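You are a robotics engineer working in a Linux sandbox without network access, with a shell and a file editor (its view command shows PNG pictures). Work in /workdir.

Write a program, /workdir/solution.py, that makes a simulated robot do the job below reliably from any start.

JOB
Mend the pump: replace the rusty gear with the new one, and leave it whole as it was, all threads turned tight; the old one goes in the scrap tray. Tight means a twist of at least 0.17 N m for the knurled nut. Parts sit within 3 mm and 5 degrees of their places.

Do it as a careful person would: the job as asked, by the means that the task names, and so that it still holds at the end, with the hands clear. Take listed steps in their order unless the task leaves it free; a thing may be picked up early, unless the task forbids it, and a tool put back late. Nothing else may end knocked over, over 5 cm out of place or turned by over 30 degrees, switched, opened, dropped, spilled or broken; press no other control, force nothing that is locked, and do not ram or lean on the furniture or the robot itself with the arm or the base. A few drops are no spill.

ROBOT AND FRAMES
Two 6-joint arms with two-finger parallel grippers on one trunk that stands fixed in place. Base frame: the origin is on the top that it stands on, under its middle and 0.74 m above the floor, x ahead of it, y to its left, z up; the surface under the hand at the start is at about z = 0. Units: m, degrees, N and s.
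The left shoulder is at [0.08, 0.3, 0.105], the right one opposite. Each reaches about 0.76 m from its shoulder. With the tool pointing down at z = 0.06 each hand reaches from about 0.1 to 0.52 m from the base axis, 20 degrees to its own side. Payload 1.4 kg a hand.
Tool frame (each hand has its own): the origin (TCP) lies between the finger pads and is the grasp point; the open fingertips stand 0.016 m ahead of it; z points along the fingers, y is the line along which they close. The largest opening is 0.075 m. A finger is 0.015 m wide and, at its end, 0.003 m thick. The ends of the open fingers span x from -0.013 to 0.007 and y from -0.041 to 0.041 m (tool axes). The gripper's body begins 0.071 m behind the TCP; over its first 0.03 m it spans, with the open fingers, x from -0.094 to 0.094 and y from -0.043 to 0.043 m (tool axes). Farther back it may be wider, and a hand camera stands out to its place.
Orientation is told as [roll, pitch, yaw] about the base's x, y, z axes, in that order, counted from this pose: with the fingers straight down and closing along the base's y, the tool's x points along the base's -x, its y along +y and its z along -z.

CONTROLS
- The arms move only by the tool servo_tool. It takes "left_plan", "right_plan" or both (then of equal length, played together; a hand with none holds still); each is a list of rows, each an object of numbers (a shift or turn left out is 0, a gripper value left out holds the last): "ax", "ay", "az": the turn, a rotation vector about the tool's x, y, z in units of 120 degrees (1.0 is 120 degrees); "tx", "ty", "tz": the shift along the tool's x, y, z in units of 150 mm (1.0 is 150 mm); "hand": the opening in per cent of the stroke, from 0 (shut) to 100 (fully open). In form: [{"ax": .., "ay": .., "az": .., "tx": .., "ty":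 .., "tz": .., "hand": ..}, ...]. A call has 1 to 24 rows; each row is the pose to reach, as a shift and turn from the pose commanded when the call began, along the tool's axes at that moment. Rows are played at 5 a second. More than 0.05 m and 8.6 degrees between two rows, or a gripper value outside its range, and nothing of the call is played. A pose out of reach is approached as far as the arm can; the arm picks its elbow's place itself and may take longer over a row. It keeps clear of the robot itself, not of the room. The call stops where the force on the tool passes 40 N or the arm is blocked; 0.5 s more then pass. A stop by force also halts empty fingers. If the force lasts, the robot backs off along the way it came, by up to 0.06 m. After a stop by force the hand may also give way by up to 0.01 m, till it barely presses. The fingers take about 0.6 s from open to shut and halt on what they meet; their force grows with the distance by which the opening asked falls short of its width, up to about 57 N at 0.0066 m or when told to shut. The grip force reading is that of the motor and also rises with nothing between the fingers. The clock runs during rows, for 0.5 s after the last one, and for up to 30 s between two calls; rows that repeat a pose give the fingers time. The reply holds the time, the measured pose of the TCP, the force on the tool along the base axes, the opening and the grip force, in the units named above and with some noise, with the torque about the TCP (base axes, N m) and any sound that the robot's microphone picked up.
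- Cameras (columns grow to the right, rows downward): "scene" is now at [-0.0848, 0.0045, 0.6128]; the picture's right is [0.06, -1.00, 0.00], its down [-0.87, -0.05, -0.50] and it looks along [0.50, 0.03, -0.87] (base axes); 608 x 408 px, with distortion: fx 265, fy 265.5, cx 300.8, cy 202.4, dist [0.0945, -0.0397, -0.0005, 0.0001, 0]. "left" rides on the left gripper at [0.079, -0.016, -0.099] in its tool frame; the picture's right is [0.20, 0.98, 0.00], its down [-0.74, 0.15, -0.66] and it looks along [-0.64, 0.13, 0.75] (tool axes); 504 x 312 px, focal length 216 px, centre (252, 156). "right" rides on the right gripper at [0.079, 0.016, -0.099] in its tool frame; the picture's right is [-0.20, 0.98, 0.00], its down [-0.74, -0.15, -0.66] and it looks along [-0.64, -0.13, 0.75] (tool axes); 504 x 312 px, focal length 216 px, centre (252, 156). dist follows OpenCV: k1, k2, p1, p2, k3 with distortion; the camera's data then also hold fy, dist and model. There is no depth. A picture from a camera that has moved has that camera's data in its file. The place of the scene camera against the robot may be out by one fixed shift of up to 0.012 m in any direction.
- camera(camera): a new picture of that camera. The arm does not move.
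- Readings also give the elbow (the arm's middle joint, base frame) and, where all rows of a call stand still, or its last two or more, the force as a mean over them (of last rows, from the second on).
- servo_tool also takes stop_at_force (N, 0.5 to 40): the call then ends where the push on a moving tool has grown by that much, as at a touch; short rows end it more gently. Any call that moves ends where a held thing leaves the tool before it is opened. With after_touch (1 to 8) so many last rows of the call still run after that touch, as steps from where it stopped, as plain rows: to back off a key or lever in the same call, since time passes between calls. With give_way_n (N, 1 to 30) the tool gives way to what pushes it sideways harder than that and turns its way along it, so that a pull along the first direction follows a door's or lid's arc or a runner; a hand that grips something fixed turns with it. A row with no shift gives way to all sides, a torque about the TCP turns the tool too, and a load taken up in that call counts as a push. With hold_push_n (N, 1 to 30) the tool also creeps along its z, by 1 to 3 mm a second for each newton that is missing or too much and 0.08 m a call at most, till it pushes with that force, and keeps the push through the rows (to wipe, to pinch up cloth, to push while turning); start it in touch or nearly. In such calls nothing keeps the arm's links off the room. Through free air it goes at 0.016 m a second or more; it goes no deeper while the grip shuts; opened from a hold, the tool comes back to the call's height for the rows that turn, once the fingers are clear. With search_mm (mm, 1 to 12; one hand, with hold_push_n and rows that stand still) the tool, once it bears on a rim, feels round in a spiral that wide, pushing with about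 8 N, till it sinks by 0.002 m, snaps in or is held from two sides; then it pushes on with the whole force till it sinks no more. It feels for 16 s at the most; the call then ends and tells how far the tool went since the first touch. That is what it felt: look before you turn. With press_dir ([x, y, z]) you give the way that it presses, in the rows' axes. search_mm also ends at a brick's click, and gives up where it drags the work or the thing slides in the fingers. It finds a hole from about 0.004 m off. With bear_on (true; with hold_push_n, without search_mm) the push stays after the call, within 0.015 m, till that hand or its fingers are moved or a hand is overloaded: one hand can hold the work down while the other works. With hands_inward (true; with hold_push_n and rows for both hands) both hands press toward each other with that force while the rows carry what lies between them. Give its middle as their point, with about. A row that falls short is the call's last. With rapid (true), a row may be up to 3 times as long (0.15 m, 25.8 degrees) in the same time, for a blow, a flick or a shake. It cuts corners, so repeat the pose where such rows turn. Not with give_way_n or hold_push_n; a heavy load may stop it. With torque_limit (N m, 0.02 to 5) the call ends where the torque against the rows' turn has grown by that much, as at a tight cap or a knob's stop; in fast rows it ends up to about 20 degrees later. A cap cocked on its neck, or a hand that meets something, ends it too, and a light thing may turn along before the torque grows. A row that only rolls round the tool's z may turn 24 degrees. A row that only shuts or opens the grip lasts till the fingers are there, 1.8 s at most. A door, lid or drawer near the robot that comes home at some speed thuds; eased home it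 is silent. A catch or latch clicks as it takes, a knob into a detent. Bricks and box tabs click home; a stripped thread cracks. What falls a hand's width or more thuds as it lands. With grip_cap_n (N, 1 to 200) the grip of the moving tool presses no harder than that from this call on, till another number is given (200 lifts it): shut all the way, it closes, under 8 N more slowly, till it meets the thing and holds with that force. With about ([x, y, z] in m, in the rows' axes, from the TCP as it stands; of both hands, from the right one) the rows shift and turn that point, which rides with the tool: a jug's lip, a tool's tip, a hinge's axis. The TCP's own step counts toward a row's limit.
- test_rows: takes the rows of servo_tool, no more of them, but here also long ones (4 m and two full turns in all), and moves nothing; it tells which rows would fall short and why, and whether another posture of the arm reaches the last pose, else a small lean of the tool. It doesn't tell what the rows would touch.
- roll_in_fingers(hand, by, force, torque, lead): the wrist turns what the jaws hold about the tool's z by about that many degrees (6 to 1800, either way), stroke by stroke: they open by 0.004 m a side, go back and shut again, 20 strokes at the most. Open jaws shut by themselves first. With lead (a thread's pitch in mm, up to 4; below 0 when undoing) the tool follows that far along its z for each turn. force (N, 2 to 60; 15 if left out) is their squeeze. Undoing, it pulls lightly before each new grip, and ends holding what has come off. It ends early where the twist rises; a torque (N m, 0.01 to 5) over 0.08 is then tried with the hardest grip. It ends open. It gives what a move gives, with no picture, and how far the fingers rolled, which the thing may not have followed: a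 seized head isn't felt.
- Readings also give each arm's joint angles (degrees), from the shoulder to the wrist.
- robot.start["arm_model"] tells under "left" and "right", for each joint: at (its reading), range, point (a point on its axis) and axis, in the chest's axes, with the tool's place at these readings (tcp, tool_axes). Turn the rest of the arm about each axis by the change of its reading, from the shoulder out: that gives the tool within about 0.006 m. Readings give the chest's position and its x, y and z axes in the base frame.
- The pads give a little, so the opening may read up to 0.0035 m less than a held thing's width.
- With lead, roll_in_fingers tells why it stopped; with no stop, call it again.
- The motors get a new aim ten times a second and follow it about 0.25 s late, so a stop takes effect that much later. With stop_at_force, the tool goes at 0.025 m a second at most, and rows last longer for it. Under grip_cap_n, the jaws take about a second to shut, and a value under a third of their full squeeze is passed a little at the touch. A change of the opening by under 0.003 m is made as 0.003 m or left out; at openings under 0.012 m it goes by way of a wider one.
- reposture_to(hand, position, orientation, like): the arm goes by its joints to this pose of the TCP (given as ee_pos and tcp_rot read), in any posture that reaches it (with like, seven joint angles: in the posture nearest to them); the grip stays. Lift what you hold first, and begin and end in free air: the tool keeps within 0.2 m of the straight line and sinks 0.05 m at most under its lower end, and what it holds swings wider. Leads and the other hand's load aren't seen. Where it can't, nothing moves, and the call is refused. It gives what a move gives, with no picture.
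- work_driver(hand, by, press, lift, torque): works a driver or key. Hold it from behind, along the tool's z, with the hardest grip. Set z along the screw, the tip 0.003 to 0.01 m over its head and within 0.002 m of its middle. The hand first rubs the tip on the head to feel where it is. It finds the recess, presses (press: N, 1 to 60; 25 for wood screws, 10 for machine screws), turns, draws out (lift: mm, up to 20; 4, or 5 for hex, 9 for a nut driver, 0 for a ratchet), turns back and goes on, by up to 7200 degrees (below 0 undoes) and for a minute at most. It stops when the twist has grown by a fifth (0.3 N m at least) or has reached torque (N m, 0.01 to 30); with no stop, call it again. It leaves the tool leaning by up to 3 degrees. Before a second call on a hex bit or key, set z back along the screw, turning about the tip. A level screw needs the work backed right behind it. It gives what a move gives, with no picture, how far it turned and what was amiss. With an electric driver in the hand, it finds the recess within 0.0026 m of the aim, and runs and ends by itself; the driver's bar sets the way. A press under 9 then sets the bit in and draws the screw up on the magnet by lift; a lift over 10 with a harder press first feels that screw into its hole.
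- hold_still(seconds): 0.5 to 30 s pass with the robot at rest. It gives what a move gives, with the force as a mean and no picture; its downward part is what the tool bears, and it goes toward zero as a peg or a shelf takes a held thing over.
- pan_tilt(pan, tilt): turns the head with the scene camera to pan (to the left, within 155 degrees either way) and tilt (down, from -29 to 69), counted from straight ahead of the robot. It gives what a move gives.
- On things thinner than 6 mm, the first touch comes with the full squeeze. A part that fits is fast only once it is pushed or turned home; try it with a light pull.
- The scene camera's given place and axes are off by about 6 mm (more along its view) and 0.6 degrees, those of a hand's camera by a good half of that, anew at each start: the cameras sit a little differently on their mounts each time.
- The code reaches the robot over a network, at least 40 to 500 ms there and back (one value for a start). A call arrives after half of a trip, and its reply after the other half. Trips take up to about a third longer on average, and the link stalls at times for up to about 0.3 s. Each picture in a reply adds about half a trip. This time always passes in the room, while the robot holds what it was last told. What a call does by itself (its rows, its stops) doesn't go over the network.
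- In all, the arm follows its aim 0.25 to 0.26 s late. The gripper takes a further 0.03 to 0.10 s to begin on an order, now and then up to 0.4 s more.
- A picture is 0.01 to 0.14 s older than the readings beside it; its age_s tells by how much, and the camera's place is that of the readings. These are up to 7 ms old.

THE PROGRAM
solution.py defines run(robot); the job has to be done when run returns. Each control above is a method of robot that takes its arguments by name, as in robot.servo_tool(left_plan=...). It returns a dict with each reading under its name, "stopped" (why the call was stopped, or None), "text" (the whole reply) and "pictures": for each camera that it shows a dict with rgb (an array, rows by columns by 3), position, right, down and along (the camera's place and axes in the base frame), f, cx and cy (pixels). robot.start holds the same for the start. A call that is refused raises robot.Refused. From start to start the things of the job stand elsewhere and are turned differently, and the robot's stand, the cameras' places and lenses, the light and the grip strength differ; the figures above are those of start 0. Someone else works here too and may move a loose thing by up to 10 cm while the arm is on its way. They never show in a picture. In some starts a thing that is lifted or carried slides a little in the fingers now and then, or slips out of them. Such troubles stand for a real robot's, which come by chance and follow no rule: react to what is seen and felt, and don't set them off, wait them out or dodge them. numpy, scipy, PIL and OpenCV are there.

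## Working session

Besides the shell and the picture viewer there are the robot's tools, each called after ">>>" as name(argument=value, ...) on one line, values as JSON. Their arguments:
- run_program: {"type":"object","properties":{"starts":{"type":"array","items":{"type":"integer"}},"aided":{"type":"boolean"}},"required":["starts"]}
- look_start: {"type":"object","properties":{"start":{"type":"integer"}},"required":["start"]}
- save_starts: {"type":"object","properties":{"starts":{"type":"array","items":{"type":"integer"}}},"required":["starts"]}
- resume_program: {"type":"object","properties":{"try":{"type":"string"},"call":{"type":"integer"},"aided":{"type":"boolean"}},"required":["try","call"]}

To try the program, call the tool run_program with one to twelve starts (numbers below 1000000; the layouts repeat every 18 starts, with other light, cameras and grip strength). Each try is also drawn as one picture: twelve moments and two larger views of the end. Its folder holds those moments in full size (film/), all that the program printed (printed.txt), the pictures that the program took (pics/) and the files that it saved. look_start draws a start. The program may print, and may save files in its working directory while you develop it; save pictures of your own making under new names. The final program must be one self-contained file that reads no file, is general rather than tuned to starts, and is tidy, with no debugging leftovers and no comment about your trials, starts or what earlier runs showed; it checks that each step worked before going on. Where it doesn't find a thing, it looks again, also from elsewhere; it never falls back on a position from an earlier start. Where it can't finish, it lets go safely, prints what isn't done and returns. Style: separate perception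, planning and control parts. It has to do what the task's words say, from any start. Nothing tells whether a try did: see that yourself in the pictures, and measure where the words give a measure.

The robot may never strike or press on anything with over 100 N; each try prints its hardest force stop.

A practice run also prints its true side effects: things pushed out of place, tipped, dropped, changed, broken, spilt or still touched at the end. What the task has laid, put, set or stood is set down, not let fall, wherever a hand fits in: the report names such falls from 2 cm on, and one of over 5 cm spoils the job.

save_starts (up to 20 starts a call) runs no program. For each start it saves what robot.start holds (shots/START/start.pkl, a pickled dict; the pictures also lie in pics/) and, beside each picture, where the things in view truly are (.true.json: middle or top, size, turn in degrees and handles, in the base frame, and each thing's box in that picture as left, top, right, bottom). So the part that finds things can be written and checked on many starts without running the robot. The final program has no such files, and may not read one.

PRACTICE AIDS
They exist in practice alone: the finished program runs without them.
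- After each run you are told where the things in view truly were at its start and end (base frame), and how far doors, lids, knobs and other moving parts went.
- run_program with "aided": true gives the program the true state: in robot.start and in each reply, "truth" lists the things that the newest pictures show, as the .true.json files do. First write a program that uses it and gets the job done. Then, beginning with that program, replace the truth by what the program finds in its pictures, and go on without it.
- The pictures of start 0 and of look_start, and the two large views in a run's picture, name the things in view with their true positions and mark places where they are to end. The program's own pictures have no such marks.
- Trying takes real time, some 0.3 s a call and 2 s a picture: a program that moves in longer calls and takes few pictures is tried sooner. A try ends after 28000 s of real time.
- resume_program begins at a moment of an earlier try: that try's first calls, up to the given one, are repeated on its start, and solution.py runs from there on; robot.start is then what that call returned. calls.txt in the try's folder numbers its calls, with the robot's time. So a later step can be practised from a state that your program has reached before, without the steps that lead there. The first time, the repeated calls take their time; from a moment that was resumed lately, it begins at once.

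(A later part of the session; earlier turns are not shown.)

```bash
cd /workdir && cat src/a_math.py src/b_shapes.py src/c_models.py
```

```text
import itertools
from functools import cached_property, lru_cache, partial

import cv2
import numpy as np
from scipy.spatial.transform import Rotation

MM = 0.001
DEG = np.pi / 180
UP = np.array([0.0, 0.0, 1.0])


# ======================================================================================
# Poses (4 x 4 matrices)
# ======================================================================================

def pose(position=(0, 0, 0), rotation=None):
    T = np.eye(4)
    T[:3, 3] = position
    if rotation is not None:
        T[:3, :3] = rotation
    return T


def turn(vector):
    return cv2.Rodrigues(np.asarray(vector, float))[0]


def turn_vector(rotation):
    return Rotation.from_matrix(rotation).as_rotvec()


def spin(angle):
    """Pose that only turns about z."""
    return pose(rotation=turn([0, 0, angle]))


def inv(T):
    return pose(-T[:3, :3].T @ T[:3, 3], T[:3, :3].T)


def apply(T, points):
    return np.asarray(points, float) @ T[:3, :3].T + T[:3, 3]


def twist_pose(twist):
    return pose(twist[:3], turn(twist[3:]))


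def gap(A, B):
    """Shift and turn (in the common frame's axes) that lead from pose A to pose B."""
    return np.r_[B[:3, 3] - A[:3, 3], turn_vector(B[:3, :3] @ A[:3, :3].T)]


def moved(T, shift=(0, 0, 0), by=(0, 0, 0)):
    """The pose shifted, and turned about its own origin, in the common frame's axes."""
    return pose(T[:3, 3] + shift, turn(by) @ T[:3, :3])


def yaw_of(T):
    return np.arctan2(T[1, 0] - T[0, 1], T[0, 0] + T[1, 1])


def tilt_of(T):
    return np.arccos(np.clip(T[2, 2], -1, 1))


def level(T, height=None):
    """The pose without its tilt, and at this height if one is given."""
    return pose([*T[:2, 3], T[2, 3] if height is None else height]) @ spin(yaw_of(T))


def wrap(angle, period=2 * np.pi):
    return (angle + period / 2) % period - period / 2


def norm(vector):
    return float(np.linalg.norm(vector))


def unit(vectors):
    return vectors / np.maximum(np.linalg.norm(vectors, axis=-1, keepdims=True), 1e-12)


TOOL_DOWN = np.diag([-1.0, 1.0, -1.0])


def pointing_down(position, yaw, pitch=0.0):
    """A tool pose with the fingers down, turned about the vertical and pitched about their closing line."""
    return pose(position, turn(UP * yaw) @ TOOL_DOWN @ turn([0, pitch, 0]))


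def heading(tool):
    return yaw_of(tool[:3, :3] @ TOOL_DOWN)


def backed(tool, distance):
    return tool @ pose([0, 0, -distance])


def read_pose(reply, side):
    """A hand's pose as its readings give it."""
    turned = Rotation.from_euler('xyz', reply[side + '_tcp_rot'], degrees=True).as_matrix()
    return pose(reply[side + '_ee_pos'], turned @ TOOL_DOWN)


# ======================================================================================
# Perception: shapes made of lofts, whose edges can be looked for in a picture
# ======================================================================================

def circle(radius, sides=24, centre=(0, 0), phase=0.0):
    angle = phase + np.arange(sides) * 2 * np.pi / sides
    return np.c_[np.cos(angle), np.sin(angle)] * radius + centre


def rounded(discs, steps=4):
    """Convex outline drawn round discs (x, y, radius) that are listed anticlockwise."""
    discs = np.array(discs, float)
    step = np.roll(discs, -1, 0) - discs
    leave = np.arctan2(step[:, 1], step[:, 0]) - np.arccos(-step[:, 2] / np.hypot(step[:, 0], step[:, 1]))
    points = []
    for (x, y, radius), first, last in zip(discs, np.roll(leave, 1), leave):
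        angle = first + np.linspace(0, (last - first) % (2 * np.pi), steps + 1)
        points.append(np.c_[x + radius * np.cos(angle), y + radius * np.sin(angle)])
    return np.vstack(points)


def box(half_x, half_y, centre=(0, 0)):
    return np.array([(half_x, -half_y), (half_x, half_y), (-half_x, half_y), (-half_x, -half_y)]) + centre


def toothed(teeth, flank):
    """Outline of a wheel with a tooth on +x; flank lists (radius, half width) from root to tip."""
    flank = np.array(flank, float)
    half = np.arcsin(flank[:, 1] / flank[:, 0])
    angle = (np.arange(teeth)[:, None] * 2 * np.pi / teeth + np.r_[-half, half[::-1]]).ravel()
    radius = np.tile(np.r_[flank[:, 0], flank[::-1, 0]], teeth)
    return np.c_[np.cos(angle), np.sin(angle)] * radius[:, None]


class Loft:
    """A solid between rings of corners (in mm). `show` names the edges worth looking for:
    t(op), b(ottom), s(ides). A hole only has the rim of its top; `hides` solids block the view."""

    def __init__(self, rings, show='tbs', hides=True, hole=False, weight=1.0):
        self.rings = np.array(rings, float) * MM
        self.show, self.hides, self.hole, self.weight = show, hides and not hole, hole, weight

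    def at(self, T):
        return Loft(apply(T, self.rings) / MM, self.show, self.hides, self.hole, self.weight)

    def faces(self):
        low, high = self.rings[:-1], self.rings[1:]
        sides = unit(np.cross(np.roll(high, -1, 1) - low, high - np.roll(low, -1, 1)))
        caps = [unit(np.cross(ring, np.roll(ring, -1, 0)).sum(0)) for ring in self.rings[[0, -1]]]
        return sides, -caps[0], caps[1]

    def planes(self):
        sides, bottom, top = self.faces()
        normals = np.vstack([sides.reshape(-1, 3), bottom, top])
        return np.c_[normals, -(self.rings.reshape(-1, 3) @ normals.T).max(0)]

    def edges(self):
        """Rows of: both ends, and the normals of the two faces that meet there."""
        sides, bottom, top = self.faces()
        rings, count, rows = self.rings, self.rings.shape[1], []
        for letter, ring, side, cap in (('b', rings[0], sides[0], bottom), ('t', rings[-1], sides[-1], top)):
            if letter in self.show:
                rows.append(np.c_[ring, np.roll(ring, -1, 0), -side if self.hole else side, np.tile(cap, (count, 1))])
        if 's' in self.show:
            rows += [np.c_[rings[k], rings[k + 1], sides[k], np.roll(sides[k], 1, 0)] for k in range(len(sides))]
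        return np.vstack(rows) if rows else np.zeros((0, 12))


def prism(outline, bottom, top, **options):
    return Loft([np.c_[outline, np.full(len(outline), z)] for z in (bottom, top)], **options)


def hole(outline, top, **options):
    return prism(outline, top - 1, top, show='t', hole=True, **options)


def pipe(outline, first_x, last_x, **options):
    """A prism along x with an outline in (y, z)."""
    return Loft([np.c_[np.full(len(outline), x), outline] for x in (first_x, last_x)], **options)


class Shape:
    """A rigid body: points along its edges, and the convex solids that hide what is behind them."""

    def __init__(self, lofts, spacing=1.5 * MM):
        self.lofts = lofts
        edges = [loft.edges() for loft in lofts]
        weight = np.concatenate([np.full(len(rows), loft.weight) for rows, loft in zip(edges, lofts)])
        edges = np.vstack(edges)
        run = edges[:, 3:6] - edges[:, :3]
        length = np.linalg.norm(run, axis=1)
        counts = np.ceil(length / spacing).astype(int)
        owner = np.repeat(np.arange(len(edges)), counts)
        share = np.concatenate([(np.arange(n) + 0.5) / max(n, 1) for n in counts])
        self.points = edges[owner, :3] + run[owner] * share[:, None]
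        self.steps = run[owner] / counts[owner, None]
        self.faces = edges[owner, 6:].reshape(-1, 2, 3)
        self.crease = np.einsum('ij,ij->i', self.faces[:, 0], self.faces[:, 1]) < 0.7
        self.weights = weight[owner]
        self.corners = np.vstack([loft.rings.reshape(-1, 3) for loft in lofts])
        self.bounds = self.corners.min(0), self.corners.max(0)
        self.solids = []
        for loft in lofts:
            if loft.hides:
                corners = loft.rings.reshape(-1, 3)
                middle = (corners.min(0) + corners.max(0)) / 2
                self.solids.append((loft.planes(), middle, np.linalg.norm(corners - middle, axis=1).max()))

    @cached_property
    def skin(self):
        """Points on all of its edges, for keeping clear of other bodies."""
        points = Shape([Loft(loft.rings / MM) for loft in self.lofts if not loft.hole], 4 * MM).points
        return points[np.unique(np.round(points / (3 * MM)), axis=0, return_index=True)[1]]

    def distance(self, points, limit):
        """About how near the points (in the shape's frame) come to its solids, `limit` at most."""
        points = points[((points > self.bounds[0] - max(limit, 0)) & (points < self.bounds[1] + max(limit, 0))).all(1)]
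        if not len(points):
            return limit
        for planes, middle, radius in self.solids:
            near = points[((points - middle) ** 2).sum(1) < (radius + max(limit, 0)) ** 2]
            if len(near):
                limit = min(limit, (near @ planes[:, :3].T + planes[:, 3]).max(1).min())
        return limit

    def hides(self, eye, points, grow):
        """Which points (in the shape's frame) can't be seen from the eye, the solids grown by so much."""
        hidden = np.zeros(len(points), bool)
        rays = points - eye
        ways = unit(rays)
        for planes, middle, radius in self.solids:
            along = ways @ (middle - eye)
            near = np.flatnonzero(~hidden & (norm(middle - eye) ** 2 - along ** 2 < (radius + abs(grow)) ** 2))
            if len(near):
                slope = rays[near] @ planes[:, :3].T
                slope[np.abs(slope) < 1e-12] = 1e-12
                crossing = (grow - planes[:, 3] - planes[:, :3] @ eye) / slope
                enter = np.where(slope < 0, crossing, 0).max(1)
                leave = np.where(slope > 0, crossing, 1).min(1)
                hidden[near] = (enter < np.minimum(leave, 1))
        return hidden


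# ======================================================================================
# Perception: the things of the job (mm). A part's frame is at the middle of its underside;
# the pump's frame is on the bench under its middle, y toward the drive shaft.
# ======================================================================================

def lozenge(half_width, shoulder, shoulder_radius, end, end_radius):
    x = half_width - shoulder_radius
    return rounded([(x, -shoulder, shoulder_radius), (x, shoulder, shoulder_radius), (0, end, end_radius),
                    (-x, shoulder, shoulder_radius), (-x, -shoulder, shoulder_radius), (0, -end, end_radius)], 5)


QUADRANTS = ((1, -1), (1, 1), (-1, 1), (-1, -1))
FOOT_Y = {'left': 0.3, 'right': -0.3}
STUD_Y, SHAFT_Y = 50.0, 15.0
BODY_OUTLINE = lozenge(25.1, 22.6, 19, 50.4, 13)
GEAR_OUTLINE = toothed(10, [(11.3, 2.4), (15, 2.25), (17.8, 0.85)])


def cavity_outline(radius):
    angle = np.linspace(-1, 1, 25)[:-1] * (np.pi - np.arccos(SHAFT_Y / radius))
    half = np.c_[-radius * np.sin(angle), SHAFT_Y + radius * np.cos(angle)]
    return np.vstack([half, -half])


def housing_lofts():
    return [
        prism(rounded([(57 * a, 87.2 * b, 8) for a, b in QUADRANTS]), 0, 6.8),
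        *[prism(circle(5.9, 6, (52.3 * a, 82.5 * b), np.pi / 2), 6.8, 10.5, show='t') for a, b in QUADRANTS],
        prism(box(39.9, 33.8), 6.8, 14),
        *[prism(circle(3.9, 6, (33.2 * a, 26.2 * b), np.pi / 2), 14, 16.8, show='t') for a, b in QUADRANTS],
        prism(BODY_OUTLINE, 6.8, 45.7, hides=False),
        prism(BODY_OUTLINE, 6.8, 44, show=''),
        hole(cavity_outline(18.2), 45.7),
        *[prism(circle(3.5, 16, (0, y)), 45.7, 73.2) for y in (STUD_Y, -STUD_Y)],
        prism(circle(5.9, 20, (0, SHAFT_Y)), 45.7, 75.5),
        prism(circle(4.7, 20, (0, SHAFT_Y)), 75.5, 84.3, show='ts'),
        pipe(circle(9, 16, (0, 26.2)), -40.2, 38.2, show='s'),
        pipe(circle(9.05, 6, (0, 26.2)), -48, -40.2),
        pipe(circle(9.7, 6, (0, 26.2)), 38.2, 44.7),
        pipe(circle(5, 12, (0, 26.2)), 44.7, 59.7)]


def teeth_lofts():
    return [prism(GEAR_OUTLINE, 0, 19.9, show='t', hides=False),
            prism(circle(11.3, 10, phase=np.pi / 10), 0, 19.9, show=''),
            *[prism(GEAR_OUTLINE[6 * k:6 * k + 6], 0, 19.9, show='bs', weight=0.5) for k in range(10)]]


def gear_lofts():
    return [*teeth_lofts(), prism(circle(5.9), 19.9, 33.2)]


def plate_lofts():
    return [prism(lozenge(28.2, 24.8, 7.7, 50.2, 13.3), 0, 4.6),
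            *[hole(circle(radius, 20, (0, sign * y)), 4.6)
              for radius, y in ((4.5, STUD_Y), (6.2, SHAFT_Y)) for sign in (1, -1)]]


def cover_lofts():
    return [prism(BODY_OUTLINE, 0, 9.6),
            prism(circle(11.9, 24, (0, SHAFT_Y)), 9.6, 21.5),
            prism(circle(9, 24, (0, -SHAFT_Y)), 9.6, 15.5),
            hole(circle(6, 20, (0, SHAFT_Y)), 21.5),
            *[hole(circle(4.3, 20, (0, y)), 9.6) for y in (STUD_Y, -STUD_Y)]]


def nut_lofts():
    return [prism(circle(8.7), 0, 12.4, show='bs'), prism(circle(12.95, 32), 12.4, 23.9), hole(circle(4.1, 16), 23.9)]


def sprocket_lofts():
    return [prism(circle(10.65), 0, 10.2),
            hole(circle(5, 20), 10.2),
            prism(toothed(12, [(13.9, 2.6), (17.75, 0.9)]), 3, 6.9, show='t', hides=False),
            prism(circle(14.5, 12), 3, 6.6, show='')]


def rest_lofts():
    return [prism(box(80.2, 55.2), 0, 6.7), *[prism(box(76, 3.8, (0, y)), 6.7, 17) for y in (32.3, -32.3)]]


def tray_lofts():
    walls = [box(75, 1.5, (0, 58.5 * sign)) for sign in (1, -1)] + [box(1.5, 60, (73.5 * sign, 0)) for sign in (1, -1)]
    return [prism(box(75, 60), 0, 30, hides=False), hole(box(72, 57), 30), *[prism(wall, 0, 30, show='') for wall in walls]]


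def leaflet_lofts():
    """The leaflet's stand; its frame is at the middle of its front foot, x toward its back."""
    return [Loft([np.c_[box(97, 215, (97, 0)), np.zeros(4)], np.c_[box(5, 215, (130, 0)), np.full(4, 265)]])]


def finger_lofts(sign):
    """A finger whose pad is at y = 0 of the tool frame; sections are (z, back x, front x, inner y, outer y)."""
    sections = [(16, -3.6, 6.3, 0.1, 2.8), (8.65, -10, 6.7, -0.1, 3.9), (-11.15, -27.4, 7.1, 0.7, 7.1),
                (-49.3, -59.6, 8.4, 2.6, 21.7), (-65, -55, 8, 4, 25)]
    rings = []
    for z, back, front, inner, outer in sections:
        low, high = sorted((sign * inner, sign * outer))
        rings.append([(front, low, z), (front, high, z), (back, high, z), (back, low, z)])
    return [Loft([rings[k + 1], rings[k]], show=show) for k, show in enumerate(('ts', 's', 's', ''))]


def placed(lofts, T):
    return [loft.at(T) for loft in lofts]


@lru_cache(maxsize=64)
def gripper_shape(opening):
    return Shape([*placed(finger_lofts(-1), pose([0, -opening / 2, 0])),
                  *placed(finger_lofts(1), pose([0, opening / 2, 0])),
                  prism(box(52, 68, (-41, 0)), -110, -63, show=''),
                  prism(box(96, 44), -135, -100, show='', hides=False)])


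def limb(first, last, radius):
    """A rough round bar between two points (all in m)."""
    run = np.asarray(last) - first
    axis = np.cross(UP, unit(run))
    T = pose(first, turn(unit(axis) * np.arctan2(norm(axis), unit(run)[2])))
    return prism(circle(radius / MM, 8), -0.6 * radius / MM, (norm(run) + 0.6 * radius) / MM).at(T)


def robot_shape(reply, sides):
    """The robot's mast and these arms as far as their grippers, in the base frame."""
    lofts = [prism(circle(55, 8), 0, 60), limb([0, 0, 0.06], [-0.1, 0, 0.4], 0.035)]
    for side in sides:
        y, tool = FOOT_Y[side], read_pose(reply, side)
        elbow, wrist = reply[side + '_elbow'], apply(tool, [-0.044, 0, -0.2])
        lofts += [prism(box(45, 105, (60, y / MM)), 0, 10), limb([0.06, y, 0], [0.06, y, 0.1], 0.06),
                  limb([0.08, y, 0.105], elbow, 0.045), limb(elbow, wrist, 0.055),
                  limb(wrist, apply(tool, [-0.044, 0, -0.1]), 0.06), prism(box(45, 50, (-25, 0)), -70, 20).at(tool)]
    return Shape(lofts, 20 * MM)


class Thing:
    """`tint` is its (red, yellow) against the bench's wood; it looks the same after a turn by `period`."""

    def __init__(self, name, lofts, tint=None, period=360 * DEG, spacing=1.5 * MM):
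        self.name, self.lofts, self.period = name, lofts, period
        self.tint = None if tint is None else np.array(tint)
        self.shape = Shape(lofts, spacing)
        corners = self.shape.corners
        self.half = np.abs(corners[:, :2]).max(0)
        self.radius, self.height = np.hypot(*corners[:, :2].T).max(), corners[:, 2].max()
        self.middle = np.array([0, 0, self.height / 2])
        self.place = None


class Part(Thing):
    """A part of the pump (mm and degrees). `seat` is its place there, which fits it again after a turn by `key`; it
    enters with its underside at the height `mouth`, the tool best at the heading `approach`. The hand takes it at
    `grip`, where it is `width` wide: a round part from any side, the others across their length."""

    def __init__(self, name, lofts, tint, period, seat, key, mouth, approach, grip, width):
        super().__init__(name, lofts, tint, period * DEG)
        self.seat, self.key, self.mouth, self.approach = pose(np.array(seat) * MM), key * DEG, mouth * MM, approach * DEG
        self.grip, self.width = np.array(grip) * MM, width * MM
        self.opening, self.snug = (width + 15) * MM, (width + 9) * MM       # on the bench, and in the pump
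        self.is_round = period < 90
        self.mounted = False

    def fits(self, opening):
        """Whether shut fingers that stand so far apart can be holding it."""
        return -5.5 * MM < opening - self.width < 2 * MM


STEEL, RUST, BRASS, BLUE, RED, TAN = None, (0.2, 0), (0.04, 0.42), (-0.46, -0.5), (0.72, -0.05), (0.02, 0.14)


class Bench:
    """What is known to stand where. A part is mounted in the pump, or has a place, or is in the hand or lost."""

    def __init__(self):
        self.old_gear, self.new_gear = (
            Part(name, gear_lofts(), tint, period=36, seat=(0, -SHAFT_Y, 26), key=36, mouth=46, approach=-36,
                 grip=(0, 0, 37.5), width=12) for name, tint in (('rusty gear', RUST), ('new gear', STEEL)))
        self.plate = Part('wear plate', plate_lofts(), BRASS, period=180, seat=(0, 0, 46), key=180, mouth=86,
                          approach=-90, grip=(0, 0, 13), width=56.5)
        self.cover = Part('cover', cover_lofts(), BLUE, period=360, seat=(0, 0, 51), key=360, mouth=86,
                          approach=-90, grip=(0, 3, 18), width=50.5)
        self.nuts = [Part(name, nut_lofts(), STEEL, period=0, seat=(0, y, 61), key=15, mouth=73.5, approach=60,
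                          grip=(0, 0, 28), width=25.5) for name, y in (('first nut', STUD_Y), ('second nut', -STUD_Y))]
        self.sprocket = Part('sprocket', sprocket_lofts(), STEEL, period=30, seat=(0, SHAFT_Y, 74), key=360, mouth=86,
                             approach=-90, grip=(0, 0, 16), width=34.5)
        self.parts = [self.old_gear, self.new_gear, self.plate, self.cover, *self.nuts, self.sprocket]
        for part in self.parts:
            part.mounted = part is not self.new_gear
        self.shapes = {}
        self.pump = Thing('pump', self.pump_shape().lofts, BLUE)
        self.drive_gear = Thing('drive gear', teeth_lofts(), STEEL, 36 * DEG)
        self.tray = Thing('scrap tray', tray_lofts(), RED, 180 * DEG, 3 * MM)
        self.rest = Thing('ribbed rest', rest_lofts(), TAN, 180 * DEG, 3 * MM)
        self.leaflet = Thing('leaflet', leaflet_lofts(), spacing=20 * MM)
        self.robot = []
        for thing, score in zip((*self.parts, self.tray, self.rest), (0.34, 0.34, 0.5, 0.45, 0.48, 0.48, 0.35, 0.38, 0.35)):
            thing.good_fit = score

    def pump_shape(self, without=None):
        """The housing with what is mounted on it."""
        parts = [part for part in self.parts[2:] if part.mounted and part is not without]
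        key = tuple(part.name for part in parts)
        if key not in self.shapes:
            self.shapes[key] = Shape(housing_lofts() + [loft for part in parts for loft in placed(part.lofts, part.seat)])
        return self.shapes[key]

    def loose_things(self, without=None):
        return [thing for thing in (self.leaflet, self.tray, self.rest, *(p for p in self.parts if not p.mounted))
                if thing.place is not None and thing is not without]

    def bodies(self, without=None):
        """(shape, pose) of everything that is in the way."""
        pump = [] if self.pump.place is None or without is self.pump else [(self.pump_shape(without), self.pump.place)]
        return pump + [(thing.shape, thing.place) for thing in self.loose_things(without)] + self.robot
```

```bash
cd /workdir && cat src/d_view.py src/d_z_find.py
```

```text
# ======================================================================================
# Perception: fitting shapes to a picture
# ======================================================================================

EDGE_PIXELS = 10.0      # so many pixels of an edge count as one independent measurement


class View:
    """One picture. Poses here are in the camera's frame (x right, y down, z ahead); `place` is the camera's own."""

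    def __init__(self, picture, wood=None):
        self.rgb = np.asarray(picture['rgb'])[..., :3].astype(np.float32)
        self.height, self.width = self.rgb.shape[:2]
        self.focal = np.array([picture['f'], picture.get('fy', picture['f'])])
        self.centre = np.array([picture['cx'], picture['cy']]) - 0.5
        self.dist = np.array(picture['dist'], float) if picture.get('dist') is not None else None
        axes = np.array([picture['right'], picture['down'], picture['along']], float).T
        self.place = pose(picture['position'], Rotation.from_matrix(axes).as_matrix())
        self.blockers = []
        self.maps = {}
        soft = np.log(cv2.GaussianBlur(self.rgb, (0, 0), 0.7) + 14)
        light = soft.mean(2)
        tint = cv2.GaussianBlur(np.dstack([soft[..., 0] - soft[..., 2], soft[..., 1] - light]), (0, 0), 0.5)
        self.tones = np.dstack([light, 1.3 * tint])
        soft = np.log(cv2.GaussianBlur(self.rgb, (0, 0), 1.0) + 6)
        self.colours = np.dstack([soft[..., 0] - soft[..., 1], soft[..., 1] - soft[..., 2], soft.mean(2)])
        self.wood = self.find_wood() if wood is None else wood
        self.colours -= self.wood

    def find_wood(self):
        """The bench's colour (red, yellow, light) in this camera."""
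        colours = self.colours.reshape(-1, 3)
        brown = ((colours[:, :2] > (0.08, 0.12)) & (colours[:, :2] < (0.4, 0.55))).all(1)
        return np.median(colours[brown], 0) if brown.any() else np.float32([0.18, 0.29, 4.4])

    def project(self, points):
        flat = points[..., :2] / np.maximum(points[..., 2:], 1e-3)
        if self.dist is not None:
            r2 = np.minimum((flat ** 2).sum(-1, keepdims=True), 2.5)
            flat = flat * (1 + r2 * (self.dist[0] + r2 * (self.dist[1] + r2 * self.dist[4])))
        return flat * self.focal + self.centre

    def rays(self, pixels):
        wanted = (np.asarray(pixels, float) - self.centre) / self.focal
        flat = wanted
        for _ in range(0 if self.dist is None else 8):
            r2 = np.minimum((flat ** 2).sum(-1, keepdims=True), 2.5)
            flat = wanted / (1 + r2 * (self.dist[0] + r2 * (self.dist[1] + r2 * self.dist[4])))
        return np.concatenate([flat, np.ones_like(flat[..., :1])], -1)

    def inside(self, pixels, border=3):
        return ((pixels >= border) & (pixels <= np.array([self.width, self.height]) - 1 - border)).all(-1)

    def sample(self, image, pixels):
        pixels = np.asarray(pixels, np.float32)
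        grid = pixels.reshape(len(pixels), -1, 2)
        values = cv2.remap(image, grid, None, cv2.INTER_LINEAR, borderMode=cv2.BORDER_REPLICATE)
        return values.reshape(pixels.shape[:-1] + image.shape[2:])

    def hidden(self, points, bodies, grow):
        result = np.zeros(len(points), bool)
        for shape, T in bodies:
            back = inv(T)
            result |= shape.hides(back[:3, 3], apply(back, points), grow)
        return result

    def visible(self, shape, T, others=(), blockers=True):
        """Indices of the shape's edge points that show in the picture."""
        eye = inv(T)[:3, 3]
        front = np.einsum('ikj,ij->ik', shape.faces, eye - shape.points) > 0
        index = np.flatnonzero((front[:, 0] != front[:, 1]) | (shape.crease & front[:, 0]))
        points = apply(T, shape.points[index])
        keep = (points[:, 2] > 0.02) & self.inside(self.project(points))
        index, points = index[keep], points[keep]
        hidden = self.hidden(points, [(shape, T), *others], -0.25 * MM)
        if blockers:
            hidden |= self.hidden(points, self.blockers, 1.0 * MM)
        return index[~hidden]

    def outline(self, shape, T, index):
        """Points, pixels, edge normals in the picture and weights (edge length in pixels)."""
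        points = apply(T, shape.points[index])
        pixels = self.project(points)
        run = self.project(points + shape.steps[index] @ T[:3, :3].T) - pixels
        length = np.maximum(np.hypot(*run.T), 1e-6)
        normals = np.c_[run[:, 1], -run[:, 0]] / length[:, None]
        return points, pixels, normals, np.minimum(length, 3) * shape.weights[index]

    def edge_peaks(self, pixels, normals, reach):
        """Along each normal: offsets (px) and strengths (0 to 1) of the changes of tone."""
        offsets = np.arange(-reach - 2, reach + 3, dtype=float)
        line = pixels[:, None] + offsets[None, :, None] * normals[:, None]
        along = np.c_[-normals[:, 1], normals[:, 0]][:, None] * 0.8
        before, after = self.sample(self.tones, line - along), self.sample(self.tones, line + along)
        tones = (before + after) / 2
        across = np.linalg.norm(tones[:, 2:] - tones[:, :-2], axis=2) / 2
        lengthwise = np.linalg.norm(after - before, axis=2)[:, 2:-2] / 1.6
        low, mid, high = across[:, :-2], across[:, 1:-1], across[:, 2:]
        peak = (mid >= low) & (mid > high)
        shift = np.where(peak, 0.5 * (low - high) / np.minimum(low - 2 * mid + high, -1e-9), 0)
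        square = mid ** 2 / (mid ** 2 + lengthwise ** 2 + 1e-9)
        return offsets[2:-2] + shift, peak * mid ** 2 / (mid ** 2 + 0.04 ** 2) * square ** 3

    def match(self, pixels, normals, spread):
        """The likeliest edge near each point: its offset along the normal, and the trust in it."""
        offsets, strength = self.edge_peaks(pixels, normals, int(np.ceil(2.2 * spread)))
        belief = strength * np.exp(-0.5 * (offsets / spread) ** 2)
        best = belief.argmax(1)
        rows = np.arange(len(best))
        return offsets[rows, best], belief[rows, best]

    def slopes(self, points, pixels, normals, frame):
        """How far each point moves along its normal for a shift and turn of the body in `frame`."""
        flat = points[:, :2] / points[:, 2:]
        scaled = normals * self.focal
        pull = np.c_[scaled, -(scaled * flat).sum(1)] / points[:, 2:]
        return np.c_[pull @ frame[:3, :3], np.cross(points - frame[:3, 3], pull) @ frame[:3, :3]]

    @cached_property
    def gradients(self):
        """The products xx, yy and xy of the tones' slopes."""
        dx = cv2.Sobel(self.tones, -1, 1, 0, scale=0.125)
        dy = cv2.Sobel(self.tones, -1, 0, 1, scale=0.125)
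        return (dx * dx).sum(2), (dy * dy).sum(2), (dx * dy).sum(2)

    @cached_property
    def grain(self):
        """Like the gradients, but all clear edges count alike."""
        xx, yy, xy = self.gradients
        return cv2.GaussianBlur(np.dstack([xx, yy, xy]) / (xx + yy + 0.06 ** 2)[..., None], (0, 0), 1.2)

    def edge_maps(self, blur):
        """Edge strength for each of eight directions, spread out by so many pixels."""
        if blur not in self.maps:
            xx, yy, xy = self.gradients
            energy = xx + yy + 1e-9
            maps = []
            for angle in np.arange(8) * np.pi / 8:
                c, s = np.cos(angle), np.sin(angle)
                share = (c * c * xx + 2 * c * s * xy + s * s * yy) / energy
                strength = (share ** 6 * energy / (energy + 0.05 ** 2)).astype(np.float32)
                maps.append(cv2.GaussianBlur(strength, (0, 0), blur))
            maps = np.array(maps)
            self.maps[blur] = maps - 0.6 * maps.mean(0)
        return self.maps[blur]

    def sweep(self, shape, T, reach, others=(), blur=1.2, count=3, blockers=True):
        """Slides the shape over the picture by up to `reach` pixels; returns the best (score, pixel shift)."""
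        index = self.visible(shape, T, others, blockers)
        if len(index) < 8:
            return []
        _, pixels, normals, weights = self.outline(shape, T, index[::1 + len(index) // 500])
        kind = np.round(np.arctan2(normals[:, 1], normals[:, 0]) / (np.pi / 8)).astype(int) % 8
        maps = np.pad(self.edge_maps(blur), ((0, 0), (reach, reach), (reach, reach)))
        size = 2 * reach + 1
        total = np.zeros((size, size), np.float32)
        for (u, v), k, weight in zip(np.round(pixels).astype(int), kind, weights / weights.sum()):
            total += weight * maps[k, v:v + size, u:u + size]
        rows, columns = np.nonzero(total >= cv2.dilate(total, np.ones((7, 7), np.uint8)))
        order = np.argsort(-total[rows, columns])[:count]
        return [(float(total[rows[k], columns[k]]), np.array([columns[k], rows[k]]) - reach) for k in order]

    def score(self, shape, T, index):
        """The share of the shape's visible outline that has an edge under it."""
        if len(index) < 8:
            return 0.0
        _, pixels, normals, weights = self.outline(shape, T, index)
        return float(self.match(pixels, normals, 0.8)[1] @ weights / weights.sum())

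    def fit(self, shape, expected, frame, doubt, others=(), start=None, spreads=(2.5, 1.5, 1.0, 0.7), blockers=True):
        """Moves the shape onto the picture's edges. `doubt` is how far it may be from `expected`
        (shifts along, and turns about, the axes of `frame`). Returns its pose and score."""
        doubt = np.maximum(doubt, 1e-7)
        T = expected if start is None else start
        change = inv(frame) @ T @ inv(expected) @ frame
        twist = np.r_[change[:3, 3], turn_vector(change[:3, :3])]
        index = []
        for stage, spread in enumerate(spreads):
            if stage % 2 == 0:
                index = self.visible(shape, T, others, blockers)
            if len(index) < 8:
                return T, 0.0
            for _ in range(3):
                points, pixels, normals, weights = self.outline(shape, T, index)
                offsets, trust = self.match(pixels, normals, spread)
                slopes = self.slopes(points, pixels, normals, pose(apply(frame, twist[:3]), frame[:3, :3]))
                weighted = slopes.T * (trust * weights / (EDGE_PIXELS * spread ** 2))
                twist = twist + np.linalg.solve(weighted @ slopes + np.diag(doubt ** -2.0),
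                                                weighted @ offsets - twist / doubt ** 2)
                T = frame @ twist_pose(twist) @ inv(frame) @ expected
        return T, self.score(shape, T, index)

    def search(self, shape, guesses, reach, fitter, others=(), blur=1.5, tries=3, blockers=True):
        """Sweeps each guessed pose over the picture and refines the best hits with fitter(T, pixel shift)."""
        hits = [(score, k, shift) for k, T in enumerate(guesses)
                for score, shift in self.sweep(shape, T, reach, others, blur, 2, blockers)]
        hits.sort(key=lambda hit: -hit[0])
        fits = [fitter(guesses[k], shift) for _, k, shift in hits[:tries]]
        return max(fits, key=lambda fit: fit[1], default=(guesses[0], 0.0))

    def swung(self, T, shift, anchor=(0, 0, 0)):
        """The pose swung round the camera so that its anchor point moves by `shift` pixels."""
        point = apply(T, anchor)
        return pose(rotation=turn(np.cross(unit(point), unit(self.rays(self.project(point) + shift))))) @ T

    def slid(self, T, shift, normal, anchor=(0, 0, 0)):
        """The pose slid in a plane so that its anchor point moves by `shift` pixels."""
        point = apply(T, anchor)
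        ray = self.rays(self.project(point) + shift)
        return moved(T, ray * (point @ normal) / (ray @ normal) - point)


# ======================================================================================
# Perception: finding things on the bench. Poses here are in the base frame.
# ======================================================================================

CELL = 3 * MM
GRID = np.dstack(np.meshgrid(np.arange(0.08, 0.62, CELL), np.arange(-0.45, 0.56, CELL), indexing='ij'))


def in_camera(view, bodies):
    back = inv(view.place)
    return [(shape, back @ T) for shape, T in bodies]


def from_above(view, height, bodies=()):
    """The pixels of a level grid at this height, and which of them show neither a known body nor the robot."""
    points = apply(inv(view.place), np.dstack([GRID, np.full(GRID.shape[:2], height)]))
    pixels = view.project(points)
    shown = (points[..., 2] > 0.05) & view.inside(pixels)
    on_bench = points[shown] * view.place[2, 3] / (view.place[2, 3] - height)
    shown[shown] = ~view.hidden(on_bench, view.blockers + in_camera(view, bodies), 3 * MM)
    return pixels, shown


def hints(view, thing, bodies=(), count=4):
    """Places (x, y) where a patch of the thing's size stands out, the likeliest first: by its tint, or, as steel
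    mirrors the colours round it, by edges that run all ways."""
    pixels, shown = from_above(view, 0.6 * thing.height, bodies)
    size = np.sqrt(thing.half.prod()) / CELL

    def mean(values, spread, floor):
        share = cv2.GaussianBlur(shown.astype(float), (0, 0), spread)
        return cv2.GaussianBlur(values * shown, (0, 0), spread) / np.maximum(share, floor)

    if thing.tint is None:
        xx, yy, xy = (mean(values, 0.8 * size, 0.7) for values in view.sample(view.grain, pixels).transpose(2, 0, 1))
        response = 2 * ((xx + yy) / 2 - np.hypot((xx - yy) / 2, xy))
    else:
        colours = view.sample(view.colours, pixels)[..., :2]
        along = colours @ thing.tint / norm(thing.tint) ** 2
        aside = np.linalg.norm(colours - along[..., None] * thing.tint, axis=2)
        likeness = np.clip(1.6 * along - 0.5, 0, 1) * np.exp(-(aside / (0.06 + 0.3 * norm(thing.tint))) ** 2)
        response = mean(likeness, 0.5 * size, 0.7) - 1.3 * mean(likeness, 1.5 * size, 0.3)
    peaks = (response >= cv2.dilate(response, np.ones((9, 9)))) & (response > 0.08)
    return GRID[peaks][np.argsort(-response[peaks])[:count]]


def locate(view, thing, guesses, bodies=(), reach=15 * MM, loose=2 * MM, tries=3):
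    """Fits a thing that stands near one of the guessed poses, its height out by `loose`. Returns pose and score."""
    back, others = inv(view.place), in_camera(view, bodies)
    doubt = np.r_[6 * MM, 6 * MM, loose, 0.4 * DEG, 0.4 * DEG, 7 * DEG]

    def fitter(T, shift):
        T = view.slid(T, shift, back[:3, 2], thing.middle)
        return view.fit(thing.shape, T, pose(T[:3, 3], back[:3, :3]), doubt, others)

    pixels = int(reach * view.focal[0] / norm(guesses[0][:3, 3] - view.place[:3, 3])) + 2
    T, score = view.search(thing.shape, [back @ T for T in guesses], pixels, fitter, others, tries=tries)
    return view.place @ T, score


def every_yaw(thing, T):
    count = max(1, round(thing.period / min(10 * DEG, 4 * MM / thing.radius + 5 * DEG)))
    return [moved(T, by=UP * thing.period * k / count) for k in range(count)]


def discover(view, thing, bodies=(), heights=(0.0,), count=4):
    """Every (pose, score) at which the thing might stand in this picture, the best first."""
    found = []
    for x, y in hints(view, thing, bodies, count):
        guesses = [T for z in heights for T in every_yaw(thing, pose([x, y, z]))]
        found.append(locate(view, thing, guesses, bodies, 10 * MM + 0.3 * thing.radius))
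    return sorted(found, key=lambda fit: -fit[1])


def find_leaflet(view):
    """The pose of the leaflet's foot: a long line with wood before it and white paper behind. None without one."""
    pixels, shown = from_above(view, 0.0)
    colours = view.sample(view.colours, pixels)
    pale = (shown & (colours[..., 2] > 0.25) & (colours[..., 1] < -0.08)).astype(np.float32)
    wood = (shown & (np.abs(colours[..., :2]) < 0.1).all(2)).astype(np.float32)
    best, place = 0.3, None
    for yaw in np.arange(-40, 41, 2) * DEG:
        strip = np.zeros((3, 151, 151), np.float32)
        for layer, (first, last) in zip(strip, ((1, 5), (-5, -1))):
            corners = box((last - first) / 2, 70, ((last + first) / 2, 0)) @ spin(yaw)[:2, :2].T + 75
            cv2.fillConvexPoly(layer, np.round(corners[:, ::-1]).astype(np.int32), 1.0)
        behind, before = (cv2.filter2D(image, -1, layer / layer.sum(), borderType=cv2.BORDER_CONSTANT)
                          for image, layer in zip((pale, wood), strip))
        response = behind * np.minimum(before + 0.3, 1)
        if response.max() > best:
            best = response.max()
            place = pose([*GRID.reshape(-1, 2)[response.argmax()], 0]) @ spin(yaw)
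    return place


def find_mount(view, tool, opening):
    """The camera's true pose on the tool, from where the fingers show."""
    gripper, told = gripper_shape(opening), inv(view.place) @ tool
    doubt = np.r_[[4 * MM] * 3, [0.3 * DEG] * 3]

    def fitter(T, shift):
        return view.fit(gripper, told, np.eye(4), doubt, start=view.slid(T, shift, UP), spreads=(3, 2, 1.5, 1, 0.7))

    T, score = view.search(gripper, [moved(told, (0, 0, z * MM)) for z in (-5, 0, 5)], 18, fitter)
    log('mount', score, mmdeg(gap(told, T)))  #dev
    return inv(T if score > 0.35 else told)


def fit_afresh(view, shape, expected, others=()):
    """Pose (in the camera) and score of a large body, while the camera's own pose is still rough."""
    told = inv(view.place) @ expected
    doubt = np.r_[[12 * MM] * 3, [4 * DEG] * 3]

    def fitter(T, shift):
        start = view.swung(T, shift, (0, 0, 0.04))
        return view.fit(shape, told, np.eye(4), doubt, others, start, spreads=(4, 3, 2, 1.5, 1, 0.7))

    guesses = [spin(roll * DEG) @ moved(told, told[:3, 3] * far) for roll in (-6, -2, 2, 6) for far in (-0.05, 0.05)]
    return view.search(shape, guesses, 55, fitter, others, blur=2.0, tries=4)


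def fit_in_hand(view, part, hold):
    """Pose in the tool frame and score of a part that is thought to be held so; it may have slid."""
    expected = view.tool @ hold
    T, score = view.fit(part.shape, expected, view.tool, np.r_[1.5 * MM, 0.4 * MM, 0.8 * MM, 0.6 * DEG, 1.5 * DEG, 4 * DEG])
    doubt = np.r_[3 * MM, 0.5 * MM, 4 * MM, 0.8 * DEG, 6 * DEG, 8 * DEG]

    def fitter(guess, shift):
        start = view.slid(guess, shift, view.tool[:3, 0], part.middle)
        return view.fit(part.shape, expected, view.tool, doubt, start=start)

    guesses = [view.tool @ pose(rotation=turn([0, pitch * DEG, 0])) @ hold for pitch in (-12, -6, 0, 6, 12)]
    slid, better = view.search(part.shape, guesses, 10, fitter)
    log('   in hand', part.name, score, mmdeg(gap(hold, inv(view.tool) @ T)), better, mmdeg(gap(hold, inv(view.tool) @ slid)))  #dev
    return (inv(view.tool) @ slid, better) if better > score + 0.12 else (inv(view.tool) @ T, score)


def rise_on_pump(view, part, pump, seat, others, highest):
    """How far above its seat a part sits on its pins, how it is tilted there, and the fit's score."""
    back, others = inv(view.place), in_camera(view, others)
    poses = [back @ pump @ pose(UP * z) @ seat for z in np.arange(-1 * MM, highest, 0.8 * MM)]
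    scores = [view.score(part.shape, T, view.visible(part.shape, T, others)) for T in poses]
    T = poses[int(np.argmax(scores))]
    doubt = np.r_[0.25 * MM, 0.25 * MM, 2 * MM, 1 * DEG, 1 * DEG, 3 * DEG]
    T, score = view.fit(part.shape, T, T, doubt, others, spreads=(1.5, 1.0, 0.7))
    off = inv(back @ pump @ seat) @ T
    return off[2, 3], tilt_of(off), score
```

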